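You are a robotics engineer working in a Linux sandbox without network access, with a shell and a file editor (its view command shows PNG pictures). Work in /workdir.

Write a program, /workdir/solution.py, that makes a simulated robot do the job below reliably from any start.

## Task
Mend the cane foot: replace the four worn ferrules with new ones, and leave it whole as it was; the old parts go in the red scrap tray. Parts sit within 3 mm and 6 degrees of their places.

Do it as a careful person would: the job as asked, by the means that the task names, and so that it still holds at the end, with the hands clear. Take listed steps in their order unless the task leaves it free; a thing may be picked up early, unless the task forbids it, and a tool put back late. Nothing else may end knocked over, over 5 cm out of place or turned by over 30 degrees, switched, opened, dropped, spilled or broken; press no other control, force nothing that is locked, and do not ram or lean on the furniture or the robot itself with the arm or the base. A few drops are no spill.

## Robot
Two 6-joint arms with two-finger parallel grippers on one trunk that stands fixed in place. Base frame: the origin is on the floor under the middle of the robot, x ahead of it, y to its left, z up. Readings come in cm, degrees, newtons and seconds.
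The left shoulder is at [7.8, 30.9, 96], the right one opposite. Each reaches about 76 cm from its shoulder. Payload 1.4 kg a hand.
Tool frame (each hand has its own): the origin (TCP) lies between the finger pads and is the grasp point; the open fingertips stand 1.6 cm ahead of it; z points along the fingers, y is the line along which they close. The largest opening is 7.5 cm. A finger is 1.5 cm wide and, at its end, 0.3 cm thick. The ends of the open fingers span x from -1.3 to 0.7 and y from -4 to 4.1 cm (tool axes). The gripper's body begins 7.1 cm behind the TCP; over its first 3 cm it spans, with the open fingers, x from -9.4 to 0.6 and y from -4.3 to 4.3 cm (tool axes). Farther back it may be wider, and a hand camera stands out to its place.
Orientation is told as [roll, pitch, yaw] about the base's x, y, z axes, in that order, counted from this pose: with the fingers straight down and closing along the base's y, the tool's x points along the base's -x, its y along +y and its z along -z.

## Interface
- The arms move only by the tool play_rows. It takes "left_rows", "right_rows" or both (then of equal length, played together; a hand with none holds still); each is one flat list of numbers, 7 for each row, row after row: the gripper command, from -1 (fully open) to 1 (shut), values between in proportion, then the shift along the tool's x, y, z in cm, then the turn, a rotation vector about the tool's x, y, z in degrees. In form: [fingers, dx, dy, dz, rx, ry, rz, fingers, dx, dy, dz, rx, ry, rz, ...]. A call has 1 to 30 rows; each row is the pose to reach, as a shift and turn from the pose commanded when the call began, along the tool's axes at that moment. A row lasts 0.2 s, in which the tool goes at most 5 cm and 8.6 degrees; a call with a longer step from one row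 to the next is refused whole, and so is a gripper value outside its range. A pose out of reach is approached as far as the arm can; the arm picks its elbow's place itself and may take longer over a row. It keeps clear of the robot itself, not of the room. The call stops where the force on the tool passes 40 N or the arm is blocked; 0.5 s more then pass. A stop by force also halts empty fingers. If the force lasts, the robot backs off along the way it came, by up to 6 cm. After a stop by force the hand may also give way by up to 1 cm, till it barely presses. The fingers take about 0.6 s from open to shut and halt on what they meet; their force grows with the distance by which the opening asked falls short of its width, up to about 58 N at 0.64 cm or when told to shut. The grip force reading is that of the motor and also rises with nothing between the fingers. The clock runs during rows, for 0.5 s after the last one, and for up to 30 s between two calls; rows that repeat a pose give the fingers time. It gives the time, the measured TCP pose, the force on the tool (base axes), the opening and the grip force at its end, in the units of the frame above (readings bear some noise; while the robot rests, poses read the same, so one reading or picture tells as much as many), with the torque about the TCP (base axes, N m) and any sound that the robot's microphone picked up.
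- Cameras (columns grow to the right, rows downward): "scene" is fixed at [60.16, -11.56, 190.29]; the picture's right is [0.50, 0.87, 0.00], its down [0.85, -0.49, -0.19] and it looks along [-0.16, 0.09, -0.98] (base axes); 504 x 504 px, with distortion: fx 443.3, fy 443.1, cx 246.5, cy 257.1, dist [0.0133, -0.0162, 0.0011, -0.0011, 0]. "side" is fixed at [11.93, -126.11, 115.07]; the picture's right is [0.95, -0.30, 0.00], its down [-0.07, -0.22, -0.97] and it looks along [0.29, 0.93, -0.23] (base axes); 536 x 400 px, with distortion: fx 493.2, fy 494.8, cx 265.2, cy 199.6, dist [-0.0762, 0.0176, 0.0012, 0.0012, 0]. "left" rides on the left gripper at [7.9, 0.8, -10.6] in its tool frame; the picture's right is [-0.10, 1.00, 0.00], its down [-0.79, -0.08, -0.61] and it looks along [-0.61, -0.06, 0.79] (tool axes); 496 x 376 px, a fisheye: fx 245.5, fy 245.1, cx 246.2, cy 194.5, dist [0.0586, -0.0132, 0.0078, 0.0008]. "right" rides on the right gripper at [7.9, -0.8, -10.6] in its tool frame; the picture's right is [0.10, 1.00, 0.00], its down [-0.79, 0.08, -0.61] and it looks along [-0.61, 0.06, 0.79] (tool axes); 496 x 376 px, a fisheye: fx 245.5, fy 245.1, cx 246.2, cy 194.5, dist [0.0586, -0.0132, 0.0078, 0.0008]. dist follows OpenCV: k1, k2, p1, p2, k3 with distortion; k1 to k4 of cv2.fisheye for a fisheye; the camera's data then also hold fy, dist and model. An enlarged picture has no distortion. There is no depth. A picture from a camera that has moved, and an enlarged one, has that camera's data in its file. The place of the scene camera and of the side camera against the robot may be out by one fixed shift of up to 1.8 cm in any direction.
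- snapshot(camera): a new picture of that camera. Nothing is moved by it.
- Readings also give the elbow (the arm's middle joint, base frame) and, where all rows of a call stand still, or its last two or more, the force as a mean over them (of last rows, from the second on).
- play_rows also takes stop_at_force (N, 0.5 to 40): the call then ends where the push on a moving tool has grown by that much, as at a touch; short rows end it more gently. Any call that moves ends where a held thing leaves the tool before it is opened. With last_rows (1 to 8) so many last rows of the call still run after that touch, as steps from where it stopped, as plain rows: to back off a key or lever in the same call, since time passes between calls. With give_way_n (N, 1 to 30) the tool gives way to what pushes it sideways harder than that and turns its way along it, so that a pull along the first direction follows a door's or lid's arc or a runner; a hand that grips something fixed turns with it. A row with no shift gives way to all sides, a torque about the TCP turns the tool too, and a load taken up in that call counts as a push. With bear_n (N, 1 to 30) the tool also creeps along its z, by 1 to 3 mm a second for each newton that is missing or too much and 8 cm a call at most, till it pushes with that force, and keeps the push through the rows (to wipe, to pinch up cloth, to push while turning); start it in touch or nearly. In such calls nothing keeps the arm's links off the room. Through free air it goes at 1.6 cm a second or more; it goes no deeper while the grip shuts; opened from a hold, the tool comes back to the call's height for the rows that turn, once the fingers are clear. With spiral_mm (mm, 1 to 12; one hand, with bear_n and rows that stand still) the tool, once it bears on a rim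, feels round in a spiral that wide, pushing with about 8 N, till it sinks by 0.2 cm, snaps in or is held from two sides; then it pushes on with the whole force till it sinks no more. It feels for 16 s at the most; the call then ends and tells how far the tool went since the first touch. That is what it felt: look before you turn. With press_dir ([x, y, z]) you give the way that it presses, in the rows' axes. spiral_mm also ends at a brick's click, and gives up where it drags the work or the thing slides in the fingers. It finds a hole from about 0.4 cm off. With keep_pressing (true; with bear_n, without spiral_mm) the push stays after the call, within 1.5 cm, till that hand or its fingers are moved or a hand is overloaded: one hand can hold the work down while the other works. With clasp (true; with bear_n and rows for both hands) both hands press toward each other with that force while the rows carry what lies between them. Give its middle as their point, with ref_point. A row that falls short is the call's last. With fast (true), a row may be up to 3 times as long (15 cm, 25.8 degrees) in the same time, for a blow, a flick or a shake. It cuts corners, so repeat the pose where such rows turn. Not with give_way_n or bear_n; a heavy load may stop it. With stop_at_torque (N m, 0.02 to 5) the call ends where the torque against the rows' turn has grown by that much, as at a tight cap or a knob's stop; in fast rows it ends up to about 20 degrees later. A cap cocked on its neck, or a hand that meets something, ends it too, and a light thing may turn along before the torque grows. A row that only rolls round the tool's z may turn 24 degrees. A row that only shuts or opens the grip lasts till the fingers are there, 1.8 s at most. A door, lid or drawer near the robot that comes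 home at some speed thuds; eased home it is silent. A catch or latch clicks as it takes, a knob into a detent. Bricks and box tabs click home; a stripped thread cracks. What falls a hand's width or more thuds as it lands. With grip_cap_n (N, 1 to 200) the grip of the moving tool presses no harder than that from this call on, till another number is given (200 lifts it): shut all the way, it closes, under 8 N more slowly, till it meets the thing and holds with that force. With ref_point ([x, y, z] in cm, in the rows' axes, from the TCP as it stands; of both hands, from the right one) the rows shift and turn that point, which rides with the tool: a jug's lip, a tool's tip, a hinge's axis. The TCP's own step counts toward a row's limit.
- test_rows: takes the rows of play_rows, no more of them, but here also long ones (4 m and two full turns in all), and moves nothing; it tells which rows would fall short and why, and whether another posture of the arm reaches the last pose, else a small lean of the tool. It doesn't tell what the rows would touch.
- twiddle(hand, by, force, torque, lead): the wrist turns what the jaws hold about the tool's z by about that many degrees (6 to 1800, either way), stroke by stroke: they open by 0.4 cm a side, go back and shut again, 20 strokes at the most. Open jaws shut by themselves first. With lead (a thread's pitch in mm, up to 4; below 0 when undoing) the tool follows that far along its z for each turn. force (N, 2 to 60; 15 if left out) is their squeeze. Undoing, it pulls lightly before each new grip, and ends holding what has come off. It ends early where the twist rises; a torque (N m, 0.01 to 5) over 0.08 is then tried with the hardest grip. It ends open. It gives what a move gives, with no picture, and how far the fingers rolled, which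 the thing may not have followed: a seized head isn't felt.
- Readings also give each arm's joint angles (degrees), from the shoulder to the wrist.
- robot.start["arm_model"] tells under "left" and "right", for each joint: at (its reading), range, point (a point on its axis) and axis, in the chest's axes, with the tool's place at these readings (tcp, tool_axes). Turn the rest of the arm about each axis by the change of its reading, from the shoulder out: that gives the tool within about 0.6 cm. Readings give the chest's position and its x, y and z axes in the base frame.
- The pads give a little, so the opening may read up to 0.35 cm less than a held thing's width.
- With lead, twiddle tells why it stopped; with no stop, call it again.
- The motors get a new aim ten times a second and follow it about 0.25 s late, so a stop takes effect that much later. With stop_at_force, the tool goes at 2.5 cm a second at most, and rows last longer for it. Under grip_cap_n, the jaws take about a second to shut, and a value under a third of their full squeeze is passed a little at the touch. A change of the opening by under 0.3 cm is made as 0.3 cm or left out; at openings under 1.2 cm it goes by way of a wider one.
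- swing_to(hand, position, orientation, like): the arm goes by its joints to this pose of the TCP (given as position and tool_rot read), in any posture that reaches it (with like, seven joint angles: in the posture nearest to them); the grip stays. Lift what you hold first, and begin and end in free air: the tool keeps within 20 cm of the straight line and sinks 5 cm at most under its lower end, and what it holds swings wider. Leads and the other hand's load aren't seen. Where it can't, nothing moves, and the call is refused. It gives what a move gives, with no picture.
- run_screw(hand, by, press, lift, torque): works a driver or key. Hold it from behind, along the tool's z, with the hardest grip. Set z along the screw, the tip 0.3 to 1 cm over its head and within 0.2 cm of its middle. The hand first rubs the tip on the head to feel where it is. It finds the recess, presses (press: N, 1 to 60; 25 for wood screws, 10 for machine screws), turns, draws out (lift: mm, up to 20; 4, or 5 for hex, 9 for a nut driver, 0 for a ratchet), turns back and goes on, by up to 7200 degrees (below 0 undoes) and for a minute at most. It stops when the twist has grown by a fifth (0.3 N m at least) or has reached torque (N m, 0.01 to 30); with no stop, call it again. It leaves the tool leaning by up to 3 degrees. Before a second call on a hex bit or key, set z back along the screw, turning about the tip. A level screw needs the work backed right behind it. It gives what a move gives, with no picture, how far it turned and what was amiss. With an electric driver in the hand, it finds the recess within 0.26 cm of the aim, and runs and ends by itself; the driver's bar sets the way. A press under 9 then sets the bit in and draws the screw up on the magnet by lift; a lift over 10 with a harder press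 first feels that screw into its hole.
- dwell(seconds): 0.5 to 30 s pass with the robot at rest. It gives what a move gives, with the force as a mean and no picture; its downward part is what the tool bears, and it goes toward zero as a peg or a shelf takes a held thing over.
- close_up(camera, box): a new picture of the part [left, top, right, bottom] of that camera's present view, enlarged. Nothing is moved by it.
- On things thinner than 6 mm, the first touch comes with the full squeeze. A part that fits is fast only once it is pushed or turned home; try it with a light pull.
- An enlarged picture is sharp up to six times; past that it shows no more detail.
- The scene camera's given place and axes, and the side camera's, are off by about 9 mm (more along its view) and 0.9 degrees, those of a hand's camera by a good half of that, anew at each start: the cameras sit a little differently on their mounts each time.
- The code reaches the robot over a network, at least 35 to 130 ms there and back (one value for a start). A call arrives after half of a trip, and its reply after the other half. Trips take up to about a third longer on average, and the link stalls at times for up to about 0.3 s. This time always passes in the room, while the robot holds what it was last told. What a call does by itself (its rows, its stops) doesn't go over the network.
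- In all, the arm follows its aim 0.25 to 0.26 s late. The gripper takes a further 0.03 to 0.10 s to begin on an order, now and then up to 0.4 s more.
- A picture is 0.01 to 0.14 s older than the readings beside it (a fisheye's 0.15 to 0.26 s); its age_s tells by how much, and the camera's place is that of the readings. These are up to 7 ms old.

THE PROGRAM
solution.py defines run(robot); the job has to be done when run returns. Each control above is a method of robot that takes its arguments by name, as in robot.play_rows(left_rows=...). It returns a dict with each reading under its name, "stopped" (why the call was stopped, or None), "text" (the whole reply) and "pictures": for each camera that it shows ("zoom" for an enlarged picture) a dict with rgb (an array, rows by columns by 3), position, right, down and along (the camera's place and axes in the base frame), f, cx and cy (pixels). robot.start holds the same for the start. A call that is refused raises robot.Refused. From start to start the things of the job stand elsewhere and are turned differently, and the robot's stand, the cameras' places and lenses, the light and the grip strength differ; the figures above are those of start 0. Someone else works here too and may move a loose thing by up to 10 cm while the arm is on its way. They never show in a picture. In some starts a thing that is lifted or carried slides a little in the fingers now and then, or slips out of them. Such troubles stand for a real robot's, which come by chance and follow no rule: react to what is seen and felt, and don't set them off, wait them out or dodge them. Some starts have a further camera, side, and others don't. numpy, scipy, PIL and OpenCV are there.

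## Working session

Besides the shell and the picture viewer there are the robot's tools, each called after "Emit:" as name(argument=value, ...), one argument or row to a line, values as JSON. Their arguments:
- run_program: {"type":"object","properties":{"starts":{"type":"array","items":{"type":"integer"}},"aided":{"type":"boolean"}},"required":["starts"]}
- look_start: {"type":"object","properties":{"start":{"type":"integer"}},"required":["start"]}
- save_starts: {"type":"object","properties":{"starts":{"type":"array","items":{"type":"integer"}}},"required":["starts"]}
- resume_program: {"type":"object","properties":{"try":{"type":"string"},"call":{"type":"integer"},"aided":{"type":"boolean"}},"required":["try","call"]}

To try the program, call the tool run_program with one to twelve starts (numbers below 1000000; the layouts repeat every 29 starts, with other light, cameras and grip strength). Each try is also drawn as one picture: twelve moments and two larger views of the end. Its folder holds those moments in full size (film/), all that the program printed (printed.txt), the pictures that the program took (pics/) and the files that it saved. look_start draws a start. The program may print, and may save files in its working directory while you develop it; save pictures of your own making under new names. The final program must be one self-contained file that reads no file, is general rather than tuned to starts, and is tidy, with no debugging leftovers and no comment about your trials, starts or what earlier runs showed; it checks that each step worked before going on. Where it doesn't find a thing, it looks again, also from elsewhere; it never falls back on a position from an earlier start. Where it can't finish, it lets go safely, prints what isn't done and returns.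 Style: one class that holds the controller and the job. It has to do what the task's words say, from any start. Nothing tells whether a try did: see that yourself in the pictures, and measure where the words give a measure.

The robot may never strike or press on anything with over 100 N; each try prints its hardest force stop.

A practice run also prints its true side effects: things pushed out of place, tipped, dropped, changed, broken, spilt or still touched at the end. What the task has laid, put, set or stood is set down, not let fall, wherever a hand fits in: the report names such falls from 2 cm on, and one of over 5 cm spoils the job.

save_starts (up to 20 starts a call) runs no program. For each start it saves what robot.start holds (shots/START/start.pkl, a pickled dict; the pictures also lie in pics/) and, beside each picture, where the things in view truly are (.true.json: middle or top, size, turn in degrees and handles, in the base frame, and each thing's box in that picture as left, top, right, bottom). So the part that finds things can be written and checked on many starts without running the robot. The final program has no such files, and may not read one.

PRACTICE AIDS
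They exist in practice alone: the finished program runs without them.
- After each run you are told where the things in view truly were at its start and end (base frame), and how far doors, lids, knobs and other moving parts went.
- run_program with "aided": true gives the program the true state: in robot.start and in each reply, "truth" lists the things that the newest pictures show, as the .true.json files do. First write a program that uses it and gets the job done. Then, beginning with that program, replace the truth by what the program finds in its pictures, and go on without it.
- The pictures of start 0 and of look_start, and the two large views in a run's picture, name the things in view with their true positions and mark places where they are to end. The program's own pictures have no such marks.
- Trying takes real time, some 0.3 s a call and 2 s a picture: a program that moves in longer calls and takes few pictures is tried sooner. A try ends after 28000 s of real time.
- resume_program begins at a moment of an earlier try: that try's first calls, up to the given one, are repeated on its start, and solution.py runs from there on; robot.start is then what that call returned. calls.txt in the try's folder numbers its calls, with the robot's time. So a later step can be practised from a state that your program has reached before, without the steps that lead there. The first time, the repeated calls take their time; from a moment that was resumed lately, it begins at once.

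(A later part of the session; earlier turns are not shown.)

```bash
cd /workdir && wc -l src/*.py && cat src/a_geom.py src/b_arm.py
```

```text
  294 src/a_geom.py
   92 src/b_arm.py
  184 src/c_scene.py
  169 src/d_plan.py
  881 src/e_job.py
 1620 total
"""Mend a four-legged cane foot: pull off the worn ferrules, scrap them, push on new ones.

Lengths are in cm and angles in radians, unless a name or comment says degrees.
A ferrule's axis points from its open mouth to its head.
"""
from contextlib import suppress
from itertools import chain
from types import SimpleNamespace as Record

import cv2
import numpy as np
from scipy.linalg import block_diag
from scipy.spatial.transform import Rotation

HANDS = ("left", "right")
UP = np.array([0.0, 0.0, 1.0])
FINGERS_DOWN = np.diag([-1.0, 1.0, -1.0])
rad = np.radians

# The parts. A solid is a list of convex pieces, each a list of (radius, place along the axis).
FERRULE = ([(1.2, -2.0), (1.4, 0.85)], [(1.4, 0.85), (1.6, 1.05), (1.6, 1.85), (1.45, 2.0)])
ROD = ([(0.8, -3.6), (0.8, 0.0)],)      # the straight end of a leg, from its top down


# ---------------------------------------------------------------- geometry

def unit(v):
    v = np.asarray(v, float)
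    return v / (np.linalg.norm(v, axis=-1, keepdims=True) + 1e-12)


def turn(vector):
    """Rotation matrices of rotation vectors."""
    vector = np.asarray(vector, float)
    return Rotation.from_rotvec(vector.reshape(-1, 3)).as_matrix().reshape(vector.shape[:-1] + (3, 3))


def turn_vector(matrix):
    return Rotation.from_matrix(matrix).as_rotvec()


def turn_between(a, b):
    """The smallest rotation that takes direction a to direction b."""
    return turn(unit(np.cross(a, b)) * angle_between(a, b))


def angle_between(a, b):
    return np.arccos(np.clip(np.sum(unit(a) * unit(b), axis=-1), -1, 1))


def frame_along(axis):
    """Rotations whose third column is the axis, and whose first is level."""
    first = unit(np.cross(UP + [1e-6, 0, 0], axis))
    return np.stack([first, np.cross(axis, first), axis], axis=-1)


def heading(angle):
    angle = np.asarray(angle, float)
    return np.stack([np.cos(angle), np.sin(angle), 0 * angle], axis=-1)


def tool_rotation(azimuth, tilt, lean=0.0):
    """Fingers pointing down, tipped by tilt toward the azimuth, then leant sideways about that direction."""
    azimuth, tilt, lean = (np.asarray(a, float)[..., None] for a in np.broadcast_arrays(azimuth, tilt, lean))
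    return turn(azimuth * UP) @ turn(lean * [1, 0, 0]) @ turn(tilt * [0, -1, 0]) @ FINGERS_DOWN


def grid(*values):
    """Every combination of the values, as one flat array for each."""
    return [a.ravel() for a in np.meshgrid(*values, indexing="ij")]


# ---------------------------------------------------------------- cameras

def view_of(picture):
    u, _, v = np.linalg.svd(np.array([picture["right"], picture["down"], picture["along"]], float).T)
    return Record(rgb=np.asarray(picture["rgb"]), pos=np.array(picture["position"], float), rot=u @ v,
                  f=np.array([picture["f"], picture.get("fy", picture["f"])], float),
                  c=np.array([picture["cx"], picture["cy"]], float),
                  model=picture.get("model"), dist=picture.get("dist"), slopes={},
                  hidden=np.zeros(np.shape(picture["rgb"])[:2], np.float32))


def distort(view, xy):
    """From the ideal image plane to the lens's."""
    r2 = np.sum(xy ** 2, axis=-1, keepdims=True)
    if view.model == "fisheye":
        r = np.sqrt(r2) + 1e-9
        t = np.arctan(r)
        return xy * t / r * np.polyval([*view.dist[::-1], 1.0], t * t)
    if view.model == "radial":
        k1, k2, p1, p2, k3 = view.dist
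        r2 = np.minimum(r2, 1.5)
        slant = 2 * (xy[..., :1] * p2 + xy[..., 1:] * p1)
        return xy * (np.polyval([k3, k2, k1, 1.0], r2) + slant) + r2 * [p2, p1]
    return xy


def project(view, points):
    local = (np.asarray(points, float) - view.pos) @ view.rot
    return distort(view, local[..., :2] / np.maximum(local[..., 2:], 1e-3)) * view.f + view.c


def on_level(view, pixels, height):
    """Where the rays through these pixels meet a level plane."""
    goal = (np.asarray(pixels, float) - view.c) / view.f
    xy = goal.copy()
    for _ in range(20):
        xy = xy + (goal - distort(view, xy))
    ray = np.concatenate([xy, np.ones_like(xy[..., :1])], axis=-1) @ view.rot.T
    return view.pos + ray * (height - view.pos[2]) / ray[..., 2:]


def in_picture(view, pixels, margin=2):
    height, width = view.rgb.shape[:2]
    return np.all((pixels > margin) & (pixels < np.array([width, height]) - 1 - margin), axis=-1)


def sample(image, pixels):
    """Interpolated values of an image at an array of pixels."""
    flat = np.clip(pixels, -9999, 9999).astype(np.float32).reshape(-1, 2)
    padded = np.resize(flat, (-(-len(flat) // 1000), 1000, 2))
    values = cv2.remap(image, padded, None, cv2.INTER_LINEAR, borderMode=cv2.BORDER_CONSTANT)
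    return values.reshape((-1,) + image.shape[2:])[:len(flat)].reshape(pixels.shape[:-1] + image.shape[2:])


def tones(rgb):
    """Log brightness, and warmth (log of red over blue), which shadows hardly lower."""
    rgb = rgb.astype(np.float32) + 10
    return np.dstack([np.log(rgb.mean(axis=2)), np.log(rgb[..., 0] / rgb[..., 2])])


# ---------------------------------------------------------------- fitting outlines to pictures

def solid_outline(solid, count=130, floor=-np.inf):
    """An outline function for a turned solid: points on its silhouette, and outward normals in the picture.

    Whatever lies lower along the axis than floor is left out."""
    angles = np.linspace(0, 2 * np.pi, 96, endpoint=False)
    pieces = [np.concatenate([r * heading(angles) + s * UP for r, s in rings]) for rings in solid]

    def outline(view, pos, rot):
        hulls = []
        for piece in pieces:
            pixels = project(view, pos + piece @ rot.T)
            order = cv2.convexHull(pixels.astype(np.float32), returnPoints=False).ravel()
            order = np.append(order, order[0])
            hulls.append((piece[order], pixels[order]))
        spacing = sum(np.linalg.norm(np.diff(p, axis=0), axis=1).sum() for _, p in hulls) / count
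        points, normals = [], []
        for k, (corners, pixels) in enumerate(hulls):
            steps = np.diff(pixels, axis=0)
            run = np.r_[0, np.cumsum(np.linalg.norm(steps, axis=1))]
            at = np.arange(spacing / 2, run[-1], spacing)
            side = np.searchsorted(run, at) - 1
            part = ((at - run[side]) / (run[side + 1] - run[side]))[:, None]
            point = corners[side] + part * (corners[side + 1] - corners[side])
            pixel = pixels[side] + part * steps[side]
            normal = unit(steps[side, ::-1] * [1, -1])
            normal *= np.sign(np.sum(normal * (pixel - pixels.mean(axis=0)), axis=1))[:, None]
            keep = point[:, 2] > floor
            for _, other in hulls[:k] + hulls[k + 1:]:
                other = other.astype(np.float32)
                keep &= [cv2.pointPolygonTest(other, (float(u), float(v)), True) < -1 for u, v in pixel]
            points.append(point[keep])
            normals.append(normal[keep])
        return pos + np.concatenate(points) @ rot.T, np.concatenate(normals)

    return outline


def joined_outline(*outlines):
    return lambda view, pos, rot: tuple(map(np.concatenate, zip(*(outline(view, pos, rot) for outline in outlines))))


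def line_outline(lines, spacing=0.2):
    """An outline function for fixed polylines; outward is to the left of their way in the picture."""
    starts, ways = [], []
    for line in lines:
        for a, b in zip(line[:-1], line[1:]):
            count = max(1, round(np.linalg.norm(b - a) / spacing))
            starts += [a + (b - a) * (k + 0.5) / count for k in range(count)]
            ways += [unit(b - a)] * count
    starts, ways = np.array(starts), np.array(ways)

    def outline(view, pos, rot):
        points = pos + starts @ rot.T
        along = project(view, points + 0.01 * ways @ rot.T) - project(view, points)
        return points, unit(along[:, ::-1] * [1, -1])

    return outline


def edge_strength(view, pixels, normals, blur, shade):
    """How much the picture looks like the rim of a thing of that shade at each pixel, from about 0 to 1."""
    blur = 2 ** (round(2 * np.log2(blur)) / 2)
    if blur not in view.slopes:
        smooth = cv2.GaussianBlur(tones(view.rgb), (0, 0), blur) * np.float32(2.5 * blur / 8)
        view.slopes[blur] = np.dstack([cv2.Sobel(smooth, -1, 1, 0), cv2.Sobel(smooth, -1, 0, 1)])
    slopes = sample(view.slopes[blur], pixels)
    nx, ny = normals[:, :1].astype(np.float32), normals[:, 1:].astype(np.float32)
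    across = slopes[..., :2] * nx + slopes[..., 2:] * ny
    along = np.abs(slopes[..., :2] * ny - slopes[..., 2:] * nx)
    light, warm = across[..., 0], across[..., 1]
    if shade == "black":
        step = light + 1.5 * warm
    elif shade == "grey":
        step = np.abs(light) + np.maximum(2.5 * warm, -warm)
    else:
        step = 1.5 * np.abs(light) + 1.5 * np.abs(warm)
    return np.maximum(np.tanh((step - 0.7 * (along[..., 0] + along[..., 1])) / 0.6), -0.2)


def linearise(view, outline, pos, rot, basis):
    """The outline's visible pixels, their normals, how they move with each column of the basis, and their share."""
    points, normals = outline(view, pos, rot)
    pixels = project(view, points)
    seen = in_picture(view, pixels, 3) & (sample(view.hidden, pixels) < 0.5)
    points, normals, pixels = points[seen], normals[seen], pixels[seen]
    moves = basis[:3].T[:, None] + np.cross(basis[3:].T[:, None], points - pos)
    return pixels, normals, (project(view, points + 0.01 * moves) - pixels) / 0.01, seen.mean()


def fit_outline(view, outline, pos, rots, spread, lean, shade, frame=np.eye(3), tries=3, flaw=lambda pos, rot: 0):
    """The pose near pos and one of the rots at which the outline best follows the picture's edges.

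    spread (cm) and lean (radians) tell how unsure the given pose is along and about the frame's axes.
    The result's score is about 1 for a crisp, whole outline, less the flaw of that pose."""
    rng = np.random.default_rng(0)
    basis = block_diag(frame * spread, frame * lean)

    def posed(rot, z):
        change = basis @ z
        return pos + change[:3], turn(change[3:]) @ rot

    def search(rot, z, offsets, blur):
        pixels, normals, motion, _ = linearise(view, outline, *posed(rot, z), basis)
        if len(pixels) < 12:
            return z + offsets, np.full(len(offsets), -1.0), np.zeros((len(offsets), 2))
        some = slice(None, None, max(1, len(pixels) // 50))
        moved = (offsets @ motion[:, some].reshape(6, -1)).reshape(len(offsets), -1, 2)
        score = edge_strength(view, pixels[some] + moved, normals[some], blur, shade).mean(axis=1)
        return z + offsets, score - 0.006 * np.sum((z + offsets) ** 2, axis=1), moved.mean(axis=1)

    pixels, _, motion, _ = linearise(view, outline, pos, rots[0], basis)
    best = Record(pos=pos, rot=rots[0], axis=rots[0][:, 2], score=0.0, rank=-1.0)
    if len(pixels) < 12:
        return best
    reach = np.sqrt(np.mean(np.sum(motion ** 2, axis=2), axis=1)) + 1e-6
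    coarse = float(np.clip(reach.max() / 7, 1.5, np.ptp(pixels, axis=0).max() / 18 + 1.5))
    offsets = rng.normal(size=(max(1200, 7000 // len(rots)), 6)) * np.where(reach > 0.6 * reach.max(), 1.5, 0.9)
    zs, scores, shifts = map(np.concatenate, zip(*(search(rot, np.zeros(6), offsets, coarse) for rot in rots)))
    rots = np.repeat(rots, len(offsets), axis=0)
    for _ in range(tries):
        first = int(np.argmax(scores))
        z, rot, cloud = zs[first], rots[first], np.diag(np.minimum(1.0, 2.5 * coarse / reach))
        scores[(np.linalg.norm(shifts - shifts[first], axis=1) < 3 * coarse) & (rots[:, :, 2] @ rot[:, 2] > 0.8)] = -9
        for blur in np.geomspace(coarse, 1.4, 5):
            tried, score, _ = search(rot, z, rng.normal(size=(500, len(cloud))) @ cloud, blur)
            elite = tried[np.argsort(-score)[:25]]
            z = elite[:8].mean(axis=0)
            cloud = np.vstack([(elite - z) / 4, np.diag(np.minimum(0.3, 0.3 * blur / reach))])
        for width in (4.0, 3.0, 2.0, 2.0):
            z = z + snap_to_edges(view, *linearise(view, outline, *posed(rot, z), basis)[:3], z, width, shade)
        place, rot = posed(rot, z)
        pixels, normals, _, seen = linearise(view, outline, place, rot, basis)
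        if len(pixels) >= 12:
            score = float(edge_strength(view, pixels, normals, 1.4, shade).mean()) * min(1.0, seen / 0.45)
            score -= flaw(place, rot)
            if score - 0.004 * z @ z > best.rank:
                best = Record(pos=place, rot=rot, axis=unit(rot[:, 2]), score=score, rank=score - 0.004 * z @ z)
    return best


def snap_to_edges(view, pixels, normals, motion, z, width, shade):
    """One least-squares step that lays the outline on the nearest edges, to a fraction of a pixel."""
    if len(pixels) < 12:
        return np.zeros(6)
    offsets = np.arange(-width - 1, width + 1.01, 0.5)
    line = pixels + offsets[:, None, None] * normals
    smooth = cv2.GaussianBlur(view.rgb.astype(np.float32), (0, 0), 1.0)
    slope = np.linalg.norm(sample(smooth, line + 0.5 * normals) - sample(smooth, line - 0.5 * normals), axis=2)
    peak = np.argmax(slope[1:-1] * np.exp(-0.5 * (offsets[1:-1, None] / width) ** 2), axis=0) + 1
    column = np.arange(len(pixels))
    before, top, after = (slope[peak + k, column] for k in (-1, 0, 1))
    found = offsets[peak] + 0.5 * np.clip((after - before) / (2 * (2 * top - before - after) + 1e-6), -1, 1)
    trust = np.clip(edge_strength(view, line[peak, column], normals, 1.4, shade), 0, 1) * 40 / len(pixels)
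    trust *= top >= np.maximum(before, after) - 0.5
    slopes = np.sum(motion * normals, axis=2).T
    step = np.zeros(6)
    for scale in (width, width / 2, width / 3, width / 3):
        weight = 4 * trust / (1 + ((found - slopes @ step) / scale) ** 2) ** 2
        step = np.linalg.solve(slopes.T * weight @ slopes + np.eye(6), slopes.T @ (weight * found) - z)
    return step
from a_geom import *


# ---------------------------------------------------------------- the arms
# Joint vectors: bearing, upper arm's rise, elbow, wrist pitch, wrist yaw, wrist roll.

FINGERS_AHEAD = np.array([[0.0, 0, 1], [0, 1, 0], [-1, 0, 0]])
TUCKED = rad([108, -95, -85, 0, 0])                 # all joints but the bearing, with the hand drawn in
FRICTION = rad([0.35, 0.8, 0.85, 1.1, 0.6, 0.6])    # how far a moving joint trails its command, to begin with

STIFFNESS = np.array([80.0, 80, 80, 10, 10, 10])    # N m per radian


def read_pose(reading, hand):
    rot = Rotation.from_euler("xyz", reading[hand + "_tool_rot"], degrees=True).as_matrix() @ FINGERS_DOWN
    return np.array(reading[hand + "_position"], float), rot


def arm_geometry(start, hand):
    """Link lengths and joint limits, from the robot's own model."""
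    model = start["arm_model"][hand]
    real = np.linalg.norm(model["axis"], axis=1) > 0.5
    axes = unit(np.array(model["axis"])[real])
    points = np.array(model["point"])[real] + start["chest position"]
    tcp = np.array(model["tcp"]) + start["chest position"]
    rot = Rotation.from_matrix(np.array(model["tool_axes"]).T).as_matrix()
    ahead = unit((points[3] - points[0]) * [1, 1, 0])
    wrist = points[4] + axes[4] * (axes[4] @ (points[5] - points[4]))
    places = [(p - points[0]) @ ahead + 1j * p[2] for p in (*points[1:4], wrist)]
    arm = Record(base=points[0] * [1, 1, 0], shoulder=places[0], links=np.abs(np.diff(places)),
                 wrist=(wrist - tcp) @ rot, limits=np.tile([[-9.0], [9.0]], 6))
    joints = inverse(arm, tcp, rot)[0]
    signs = np.sign(np.sum(axes * turn_vector(forward(arm, joints + 0.01 * np.eye(6))[1] @ rot.T), axis=1))
    travel = rad(np.array(model["range"])[real] - np.array(model["at"])[real, None])
    arm.limits = np.sort(joints + signs * travel.T, axis=0)
    return arm


def skeleton(arm, joints):
    """The shoulder, elbow, pitch joint and wrist centre."""
    steps = arm.links * np.exp(1j * np.cumsum(joints[..., 1:4], axis=-1))
    places = arm.shoulder + np.concatenate([0 * steps[..., :1], np.cumsum(steps, axis=-1)], axis=-1)
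    return arm.base + places.real[..., None] * heading(joints[..., :1]) + places.imag[..., None] * UP


def forward(arm, joints):
    angles = np.stack([-joints[..., 1:4].sum(axis=-1), joints[..., 4], joints[..., 5]], axis=-1)
    wrist = Rotation.from_euler("YZX", angles.reshape(-1, 3)).as_matrix().reshape(angles.shape + (3,))
    rot = turn(joints[..., :1] * UP) @ wrist @ FINGERS_AHEAD
    return skeleton(arm, joints)[..., 3, :] - rot @ arm.wrist, rot


def inverse(arm, pos, rot):
    """The joints for tool poses, and how far they are from the nearest limit (below zero: out of reach)."""
    wrist = pos + rot @ arm.wrist - arm.base
    bearing = np.arctan2(wrist[..., 1], wrist[..., 0])
    m = turn(-bearing[..., None] * UP) @ rot @ FINGERS_AHEAD.T
    pitch = np.arctan2(m[..., 2, 0], m[..., 0, 0])
    yaw, roll = np.arcsin(np.clip(m[..., 1, 0], -1, 1)), np.arctan2(-m[..., 1, 2], m[..., 1, 1])
    upper, fore, neck = arm.links
    span = np.hypot(wrist[..., 0], wrist[..., 1]) + 1j * wrist[..., 2] - neck * np.exp(1j * pitch) - arm.shoulder
    elbow = -np.arccos(np.clip((np.abs(span) ** 2 - upper ** 2 - fore ** 2) / (2 * upper * fore), -1, 0.995))
    rise = np.angle(span / (upper + fore * np.exp(1j * elbow)))
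    joints = np.stack([bearing, rise, elbow, pitch - rise - elbow, yaw, roll], axis=-1)
    margin = np.minimum(joints - arm.limits[0], arm.limits[1] - joints).min(axis=-1)
    return joints, np.minimum(margin, rad(4) * (upper + fore - 0.5 - np.abs(span)))


def strain(arm, joints, force):
    """How far past a posture the joints must be commanded for the tool to exert a force, and no twist."""
    levers = (forward(arm, joints + 1e-4 * np.eye(6))[0] - forward(arm, joints)[0]) / 1e-4 / 100
    return levers @ force / STIFFNESS


def row_counts(arm, path):
    """How many rows each step of a path of postures takes at full speed."""
    pos, rot = forward(arm, path)
    cosine = (np.sum(rot[..., 1:, :, :] * rot[..., :-1, :, :], axis=(-1, -2)) - 1) / 2
    return np.maximum(np.linalg.norm(np.diff(pos, axis=-2), axis=-1) / 4.2, np.arccos(np.clip(cosine, -1, 1)) / rad(7.4))


def paced(arm, path, pace):
    """One posture for each row along a path, setting off and arriving gently."""
    if len(path) == 2:
        path = np.linspace(*path, 8)
    run = np.r_[0, np.cumsum(row_counts(arm, path))] / pace
    for count in range(1, 999):
        rows = np.arange(count)
        strides = np.minimum(1, np.minimum((rows + 1) / 1.5, (count - rows) / 2.5))
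        if strides.sum() >= run[-1]:
            break
    return np.stack([np.interp(np.cumsum(strides) / strides.sum() * run[-1], run, joint) for joint in path.T], axis=1)
```

```bash
cd /workdir && cat src/c_scene.py src/d_plan.py
```

```text
from b_arm import *


# ---------------------------------------------------------------- finding things on the table

LEG_PLACES = np.array([[-6.0, -8.5, 0], [-6, 8.5, 0], [6, 8.5, 0], [6, -8.5, 0]])
TRAY_HALF, TRAY_HEIGHT = np.array([10.0, 7.5]), 3.5
BOARD_HALF, BOARD_HEIGHT = 6.25, 1.2
PEG_PLACES = np.array([[-3.0, -3, 0], [-3, 3, 0], [3, 3, 0], [3, -3, 0]])
CELL = 1 / 3                                # of the plan, a picture of the work area from straight above
PLAN_CORNER = np.array([-15.0, -100.0])
PLAN_XY = PLAN_CORNER + CELL * np.dstack(np.mgrid[:330, :600])


def plan_of(view, height, image=None):
    points = np.dstack([PLAN_XY, np.full(PLAN_XY.shape[:2], height)])
    return sample(view.rgb if image is None else image, project(view, points))


def plan_value(plan, points):
    return sample(plan.astype(np.float32), (np.asarray(points)[..., :2] - PLAN_CORNER)[..., ::-1] / CELL)


def ring_mean(plan, inner, outer):
    radius = np.hypot(*np.mgrid[-12:13, -12:13]) * CELL
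    ring = ((radius >= inner) & (radius <= outer)).astype(np.float32)
    return cv2.filter2D(plan.astype(np.float32), -1, ring / ring.sum())


def peaks(plan, count, apart):
    """The highest points of a plan, no two closer than apart, as x, y and value."""
    plan, found = plan.copy(), []
    for _ in range(count):
        row, column = np.unravel_index(np.argmax(plan), plan.shape)
        found.append([*PLAN_XY[row, column], plan[row, column]])
        cv2.circle(plan, (int(column), int(row)), int(apart / CELL), -9.0, -1)
    return np.array(found)


def redness(rgb):
    """Above 0.25 on the tray, near zero on grey, below zero on wood."""
    logs = np.log(rgb.astype(np.float32) + 10)
    return logs[..., 0] - 2 * logs[..., 1] + logs[..., 2]


def depth_inside(mask):
    """How far each place of a plan lies inside a region; below zero outside it."""
    mask = mask.astype(np.uint8)
    inside, outside = (np.minimum(cv2.distanceTransform(m, cv2.DIST_L2, 5), 999) for m in (mask, 1 - mask))
    return CELL * (inside - outside)


def largest_region(mask):
    count, labels, stats, _ = cv2.connectedComponentsWithStats(mask.astype(np.uint8))
    return labels == 1 + np.argmax(stats[1:, cv2.CC_STAT_AREA]) if count > 1 else labels > 0


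def filled_hull(mask):
    filled = np.zeros(mask.shape, np.uint8)
    if mask.any():
        cv2.fillConvexPoly(filled, cv2.convexHull(cv2.findNonZero(mask.astype(np.uint8))), 1)
    return filled > 0


def table_regions(view, table):
    """How deep each place lies inside the table's top, and inside the leaflet that stands on it."""
    plan = plan_of(view, table)
    light, warmth = np.moveaxis(tones(plan), 2, 0)
    wood = (warmth > 0.55) & (redness(plan) < -0.05)
    lit = np.percentile(light[wood], 80)
    wood = ring_mean(wood & (light > lit - 0.5), 0, 2) > 0.95
    top = depth_inside(filled_hull(wood & largest_region(depth_inside(wood) > -10))) > -1.5
    pale = (warmth < 0.5) & (light > lit - 0.3) & (plan_of(view, table, view.hidden) < 0.5)
    printed = ring_mean(pale, 0, 3) * ring_mean(pale & (light > ring_mean(light, 0, 1) + 0.08), 0, 4)
    paper = filled_hull(largest_region(ring_mean(pale & top & (ring_mean(printed > 0.04, 0, 4) > 0.1), 0, 1) > 0.7))
    return depth_inside(top), depth_inside(paper)


def rubber_spots(plan):
    """How much each place looks like a ferrule: a dull or dark patch among warm or bright tones."""
    light, warmth = np.moveaxis(tones(plan), 2, 0)
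    darker, duller = (ring_mean(tone, 2.3, 3.3) - ring_mean(tone, 0, 1.2) for tone in (light, np.minimum(warmth, 0.9)))
    contrast = duller + 0.25 * np.minimum(darker, 1) + 2 * np.minimum(darker + 0.1, 0)
    ground = ring_mean((warmth > 0.55) | (light > np.percentile(light, 90)), 2.3, 4)
    return contrast * np.minimum(ground / 0.7, 1) * (ring_mean(plan.any(axis=2), 0, 2) > 0.99)


def looks_worn(view, ferrule):
    """Worn ferrules are grey, hardly darker than the table; new ones are black."""
    ways = heading(rad(np.arange(0, 360, 15)))
    light = tones(view.rgb)[..., 0]
    own, around = (sample(light, project(view, ferrule.pos + reach * ways)) for reach in (0.8, 2.8))
    return bool(np.median(own) - np.percentile(around, 60) > -0.5)


def shifted(plan, offset):
    """The plan's values at an offset from each place."""
    return cv2.warpAffine(plan, np.c_[np.eye(2), -offset[1::-1] / CELL], plan.shape[::-1])


def guess_cane(view, height):
    """The tops of four worn ferrules on the corners of the foot's rectangle, and how clear the faintest is.

    A worn top is a colourless bull's-eye: a bright dot, a dark ring and a pale rim."""
    plan = plan_of(view, height)
    light, warmth = np.moveaxis(tones(plan), 2, 0)
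    ways = heading(rad(np.arange(0, 360, 45)))
    ring = np.array([shifted(light, 0.8 * way) for way in ways])
    rim = np.array([shifted(light, 1.25 * way) for way in ways])
    eyes = np.minimum(light - ring.max(axis=0), 0.15) + np.minimum(np.sort(rim - ring, axis=0)[2], 0.05)
    eyes -= np.maximum(ring_mean(warmth, 0, 1.3) - 0.5, 0) + np.maximum(ring.std(axis=0) - 0.06, 0)
    tops = peaks(eyes, 30, 2.5)[:, :2] @ [1, 1j]
    first, second = (ends[:, None] for ends in grid(tops, tops))
    shape = LEG_PLACES @ [1, 1j, 0]
    stretch = (first - second) / 2 / shape[0]
    corners = (first + second) / 2 + stretch * shape
    corners = np.dstack([corners.real, corners.imag, np.full(corners.shape, height)])
    clearness = plan_value(cv2.dilate(eyes, np.ones((3, 3))), corners)
    score = np.where(np.abs(np.abs(stretch[:, 0]) - 1) < 0.18, clearness.min(axis=1) + clearness.mean(axis=1), -9)
    best = int(np.argmax(score))
    return view.pos + (corners[best] - view.pos) / np.abs(stretch[best]), float(clearness[best].min())


def find_tray(view, table, area):
    """The tray's middle and yaw whose silhouette best covers the red in a picture, and the share of it seen red."""
    reddest = cv2.blur(((redness(plan_of(view, table + 2)) > 0.25) & area).astype(np.float32), (45, 45))
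    middle, around = peaks(reddest, 1, 1)[0], np.arange(-21, 21.1, 0.75)
    pixels = project(view, np.r_[middle[:2], table + TRAY_HEIGHT] + np.c_[tuple(grid(around, around, [0]))])
    pixels = pixels[in_picture(view, pixels) & (sample(view.hidden, pixels) < 0.5)]
    if len(pixels) < 20:
        return Record(share=0.0)
    colours = sample(cv2.blur(view.rgb, (3, 3)), pixels)[None]
    red, warmth = redness(colours)[0], tones(colours)[0, :, 1]
    evidence = np.clip((red - 0.18) / 0.15, -1, 1) * np.where(red > 0.18, 1, np.clip((warmth - 0.4) / 0.2, 0, 1))
    levels = [((on_level(view, pixels, table + height) @ [1, 1j, 0]).astype(np.complex64), TRAY_HALF - inset)
              for height, inset in ((TRAY_HEIGHT, 0.0), (0.5, 0.7))]
    rng = np.random.default_rng(0)
    tried = np.c_[middle[:2] + 2.5 * rng.normal(size=(1500, 2)), rng.uniform(0, np.pi, 1500)]
    for width in (1.0, 0.5, 0.25, 0.1, 0.0):
        inside = False
        for places, half in levels:
            local = (places - (tried[:, :2] @ [1, 1j])[:, None]) * np.exp(-1j * tried[:, 2:])
            inside = inside | (np.abs(local.real) < half[0]) & (np.abs(local.imag) < half[1])
        order = np.argsort(1.5 * np.linalg.norm(tried[:, :2] - middle[:2], axis=1) - inside @ evidence)
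        share = np.sum(evidence[inside[order[0]]] > 0.5) / max(inside[order[0]].sum(), 60)
        tried = np.repeat(tried[order[:15]], 15, axis=0) + width * rng.normal(size=(225, 3)) * [1, 1, 0.1]
    return Record(pos=np.r_[tried[0, :2], table], yaw=tried[0, 2], share=float(share))


def depth_in_tray(tray, points):
    """How far inside the tray's rim the points lie, as seen from above."""
    return np.min(TRAY_HALF - np.abs((points[..., :2] - tray.pos[:2]) @ turn(tray.yaw * UP)[:2, :2]), axis=-1)


def tray_has_moved(view, tray):
    """Whether red shows well outside the place where the tray stood, or wood well inside it."""
    height, depth = tray.pos[2] + 2, depth_in_tray(tray, PLAN_XY)
    plan = plan_of(view, height)
    red, wood = redness(plan) > 0.25, (redness(plan) < -0.05) & (tones(plan)[..., 1] > 0.55)
    amiss = (red & (depth < -2) & (depth > -12)) | (wood & (depth > 2))
    return np.sum(amiss & (plan_of(view, height, view.hidden) < 0.5)) * CELL ** 2 > 8


def find_board(view, table, area):
    """The peg board is wood on wood: it is told by its straight rim and its four pegs."""
    plan = plan_of(view, table + BOARD_HEIGHT)
    light, warmth = np.moveaxis(tones(plan), 2, 0)
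    wood = cv2.erode(((warmth > 0.6) & (redness(plan) < 0.1)).astype(np.float32), np.ones((3, 3)))
    smooth = cv2.GaussianBlur(light, (0, 0), 0.7)
    slope = np.dstack([cv2.Sobel(smooth, -1, 0, 1), cv2.Sobel(smooth, -1, 1, 0)]) / 8
    knobs = np.minimum(ring_mean(np.minimum(np.linalg.norm(slope, axis=2), 0.08) * wood, 0.3, 1.0), 0.04)
    offsets = CELL * np.dstack(np.mgrid[-32:33, -32:33]) @ [1, 1j]
    best = Record(score=-1.0)
    for yaw in rad(np.arange(0, 90, 4)):
        local, score = offsets * np.exp(-1j * yaw), 0
        for across, along, normal in ((local.real, local.imag, yaw), (local.imag, local.real, yaw + np.pi / 2)):
            edge = np.abs(slope @ heading(normal)[:2]) - np.abs(slope @ heading(normal + np.pi / 2)[:2])
            rim = (np.abs(np.abs(across) - BOARD_HALF - 0.1) < 0.35) & (np.abs(along) < BOARD_HALF)
            score = score + cv2.filter2D((np.clip(edge, -0.04, 0.04) * wood).astype(np.float32), -1, rim / rim.sum())
        pegs = np.min([shifted(knobs, turn(yaw * UP) @ peg) for peg in PEG_PLACES], axis=0)
        x, y, value = peaks((score + pegs) * area, 1, 1)[0]
        if value > best.score:
            best = Record(pos=np.array([x, y, table]), yaw=yaw, score=value)
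    return best
from c_scene import *


# ---------------------------------------------------------------- room for the hand

FOOT_HEIGHT = 12.4                          # from the table to a seated ferrule's top
ROD_TOP = 0.8                               # from a seated ferrule's middle to the top of the leg in it
FULL_OPENING = 7.5
FIRM_GRIP, LIGHT_GRIP = 200, 3              # N; off its leg, a ferrule gives in a firm grip and no longer fits
RELAY = 3.0                                 # what laying a ferrule down and taking it anew adds to a plan's cost
HOVER = 5.0                                 # how far above a grasp the hand stops to look
PINCH = np.array([-0.2, 0.0, 0.7])          # where the pads meet a ferrule, in the tool frame
LENS = np.array([7.9, 0.0, -10.6])          # roughly where a hand's camera is, in the tool frame
LYING = rad(82)                             # between the vertical and the axis of a ferrule that lies flat
HEAD, NECK, WAIST = 1.4, 1.05, -0.4         # places along a ferrule's axis at which it is taken

# Balls (x, y, z, radius) that cover the hand, in the tool frame. A finger's y counts from its pad.
FINGER_BALLS = np.array([
    (-0.35, 0.15, 1.35, 0.25), (0.35, 0.15, 1.3, 0.25), (-1.2, 0.2, 0.4, 0.35), (0.35, 0.2, 0.2, 0.35),
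    (-2.2, 0.4, -1.2, 0.55), (0.1, 0.4, -1.2, 0.6), (-3.2, 0.7, -3.0, 0.8), (-0.3, 0.8, -3.0, 1.0),
    (-1.0, 1.9, -5.8, 1.8), (-4.4, 1.2, -5.6, 1.4), (-8.2, 0.6, -6.5, 1.1)])
BODY_BALLS = np.array([(x, y, -8.7, 1.9) for x in (-7.6, -4.4, -1.2) for y in (-2.6, 2.6)] + [
    (-4.4, 0, -12, 3.2), (2, 0, -12, 0.7), (5, 0, -12, 0.7), (9, 0, -12, 2.3)])


def arm_balls(arm, joints, opening, hold=None):
    """Balls that cover the hand, what it holds, and the arm; the last three are the upper arm's."""
    finger = FINGER_BALLS + [0, opening / 2, 0, 0]
    load = [] if hold is None else [(*(hold.pos + s * hold.axis), 1.6) for s in (-1, 1)]
    hand = np.vstack([finger, finger * [1, -1, 1, 1], *load, BODY_BALLS])
    doubt = 0.06 * np.maximum(np.linalg.norm(hand[:, :3], axis=1) - 2, 0)
    pos, rot = forward(arm, joints)
    shoulder, elbow, neck, wrist = np.moveaxis(skeleton(arm, joints), -2, 0)
    pitch = joints[..., 1:4].sum(axis=-1)[..., None]
    motor = wrist + 5.5 * (np.cos(pitch) * UP - np.sin(pitch) * heading(joints[..., 0]))
    links = [wrist, motor, *np.linspace(neck, elbow, 5), *np.linspace(elbow, shoulder, 4)[1:]]
    centres = np.concatenate([pos[..., None, :] + hand[:, :3] @ np.swapaxes(rot, -1, -2), np.stack(links, axis=-2)], -2)
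    return centres, np.r_[hand[:, 3] + doubt, 4.5, 5.0, [6.0] * 5, [5.0] * 3]


def block(pos, half, rot=np.eye(3), rounding=0.0, soft=False):
    """A rounded box that is in the way. Touching a soft one does no harm, but may spoil a grasp."""
    return Record(pos=np.asarray(pos, float), half=np.asarray(half, float), rot=rot, rounding=rounding, soft=soft)


def bar(a, b, radius, soft=False):
    return block((a + b) / 2, [0, 0, np.linalg.norm(b - a) / 2], frame_along(unit(b - a)), radius, soft)


def distance_to(obstacle, points):
    beyond = np.abs((points - obstacle.pos) @ obstacle.rot) - obstacle.half
    x, y, z = np.moveaxis(beyond, -1, 0)
    outside = np.maximum(beyond, 0)
    inside = np.minimum(np.maximum(np.maximum(x, y), z), 0)
    return np.sqrt(np.einsum("...i,...i", outside, outside)) + inside - obstacle.rounding


def gaps(room, arm, joints, opening, hold=None):
    """For each posture, the smallest gaps to the table, to hard things and to soft things."""
    centres, radii = arm_balls(arm, joints, opening, hold)
    camera, upper_arm = centres[:, -11], centres[:, -4:]
    hard = np.linalg.norm(upper_arm - camera[:, None], axis=2).min(axis=1) - 7.5
    centres, radii = centres[:, :-3], radii[:-3]
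    height = centres[..., 2] - room.table
    soft = np.min((height - 2.5 * plan_value(room.paper, centres)) / 2.7 - radii, axis=1)
    for obstacle in room.blocks:
        which = np.flatnonzero(distance_to(obstacle, centres[:, -12]) < 25)
        least = soft if obstacle.soft else hard
        least[which] = np.minimum(least[which], np.min(distance_to(obstacle, centres[which]) - radii, axis=1))
    return np.min(height - radii, axis=1), hard, soft


def pose_costs(room, arm, pos, rot, opening, rises=(0, HOVER / 2, HOVER)):
    """How awkward each tool pose is, the way straight down to it included; infinite where it can't be done."""
    costs = np.full(len(pos), np.inf)
    which = np.flatnonzero((rot[:, 2, 2] < -np.cos(rad(66))) & (np.abs(rot[:, 2, 1]) < 0.3))
    joints, margin = inverse(arm, pos[which] + np.multiply.outer(rises, UP)[:, None], rot[which])
    margin = margin.min(axis=0)
    reached = margin > rad(4)
    if not reached.any():
        return costs
    which, joints, margin = which[reached], joints[:, reached], margin[reached]
    table, hard, soft = (gap.reshape(len(rises), -1).min(axis=0) for gap in gaps(room, arm, joints.reshape(-1, 6), opening))
    sight = pos[which] + np.multiply.outer([0.3, 0.45, 0.6, 0.75], rot[which] @ LENS + HOVER * UP)
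    clear = np.min([distance_to(obstacle, sight).min(axis=0) for obstacle in room.blocks if not obstacle.soft], axis=0)
    cost = (3 * np.maximum(1 - margin / rad(16), 0) ** 2 + 4 * np.maximum(0.55 - table, 0)
            + 3 * np.maximum(1 - hard / 2, 0) ** 2 + 2 * np.maximum(0.7 - soft, 0) + 2 * np.maximum(1.3 - clear, 0)
            + 3 * np.abs(rot[which, 2, 1]) + (rot[which, 2, 0] + 0.25) ** 2 + 0.1 * joints[0, :, 5] ** 2
            + 6 * np.maximum(-joints[0, :, 2] - rad(128), 0))
    costs[which] = np.where((table > 0.15) & (hard > 0), cost, np.inf)
    return costs


def ferrule_axis(way, tilt):
    way, tilt = np.broadcast_arrays(way, tilt)
    return np.sin(tilt)[..., None] * heading(way) + np.cos(tilt)[..., None] * UP


def hold_across(slope, place, pinch=PINCH):
    """A ferrule between the pads; it would stand mouth down with the tool tilted by slope."""
    axis = -np.array([np.sin(slope), 0, np.cos(slope)])
    return Record(pos=pinch - place * axis, axis=axis, width=3.2, cost=1.5 if place == WAIST else 0.0)


def hold_askew(way, tilt):
    """A lying ferrule end to end or aslant between the pads, for places where the hand can't turn far enough."""
    return Record(pos=PINCH + [0, 0, 0.2], axis=ferrule_axis(way, LYING) @ tool_rotation(0, tilt),
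                  width=4.0 * abs(np.sin(way)) + 3.2 * abs(np.cos(way)), cost=1.5 + 3 * abs(np.sin(2 * way)))


def place_held(hold):
    """Where the pads are on a ferrule: how far along its axis, and how far off it."""
    offset = PINCH - hold.pos
    return offset @ hold.axis, np.linalg.norm(np.cross(offset, hold.axis))


NECK_HOLDS = [hold_across(slope, NECK) for slope in rad(np.arange(-180, 180, 5))]
HOLDS = (NECK_HOLDS + [hold_across(slope, WAIST) for slope in rad(np.arange(-180, 180, 5))]
         + list(map(hold_askew, *grid(rad([-155, -115, -90, -65, -25, 25, 65, 90, 115, 155]), rad([5, 20, 35, 45])))))


def tool_poses(hold, places, axes):
    """The tool poses that put a held ferrule at each place with each axis: one for every roll about that axis."""
    first = unit(np.cross([0, 1.0, 0] if abs(hold.axis[1]) < 0.7 else UP, hold.axis))
    inside = np.stack([np.cross(hold.axis, first), -first, hold.axis])
    rot = frame_along(axes)[:, None] @ (turn(rad(np.arange(0, 360, 7.5))[:, None] * UP) @ inside)
    return places[:, None] - rot @ hold.pos, rot


def best_poses(room, arm, holds, places, axes, **how):
    """For each hold and each pose of the ferrule: the least cost, and the tool pose that has it."""
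    pos, rot = (np.array(part) for part in zip(*(tool_poses(hold, places, axes) for hold in holds)))
    costs = np.empty(pos.shape[:3])
    for width in {hold.width for hold in holds}:
        some = np.array([hold.width == width for hold in holds])
        costs[some] = pose_costs(room, arm, pos[some].reshape(-1, 3), rot[some].reshape(-1, 3, 3), width + 1.6,
                                 **how).reshape(costs[some].shape)
    best = (*np.indices(costs.shape[:2]), np.argmin(costs, axis=2))
    return costs[best], pos[best], rot[best]


def resting_height(axis):
    """How high a ferrule's middle is when its lowest point touches the ground."""
    radius, place = np.concatenate(FERRULE).T
    return np.max(radius * np.hypot(axis[..., :1], axis[..., 1:2]) - place * axis[..., 2:], axis=-1)


def route(room, arm, goal):
    """The stretches of a short, safe way from the arm's posture to the goal, or None."""
    def ways_out(joints):
        pos, rot = forward(arm, joints)
        rises = np.array([3.0, 7, 12, 18])[:, None]
        raised, margin = inverse(arm, pos + rises * UP - rises ** 2 / 40 * heading(joints[0]), np.tile(rot, (4, 1, 1)))
        return [joints, *raised[margin > 0], np.r_[joints[0], TUCKED]]

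    corners = np.array([(arm.joints, a, b, goal) for a in ways_out(arm.joints) for b in ways_out(goal)])
    stretches = [np.linspace(corners[:, k], corners[:, k + 1], count, axis=1) for k, count in enumerate((8, 30, 8))]
    paths = np.concatenate(stretches, axis=1)
    gap = np.min(gaps(room, arm, paths.reshape(-1, 6), arm.opening, arm.hold), axis=0).reshape(len(paths), -1)
    risk = 12 * np.exp(-np.maximum(gap, -5) / 0.8)
    if arm.hold:                            # what slips out should stay on the table
        places = forward(arm, paths)[0]
        height = places[..., 2] - room.table
        risk += 0.1 * height + 0.3 * np.maximum(0.7 * height + 2 - plan_value(room.tabletop, places), 0)
    cost = np.sum(row_counts(arm, paths) * (1 + risk[:, 1:]), axis=1)
    best = int(np.argmin(cost))
    if gap[best].min() < min(0, gap[best, 0], gap[best, -1]) - 0.7:
        return None
    return [stretch[best] for stretch in stretches if np.ptp(stretch[best], axis=0).max() > 1e-6]
```

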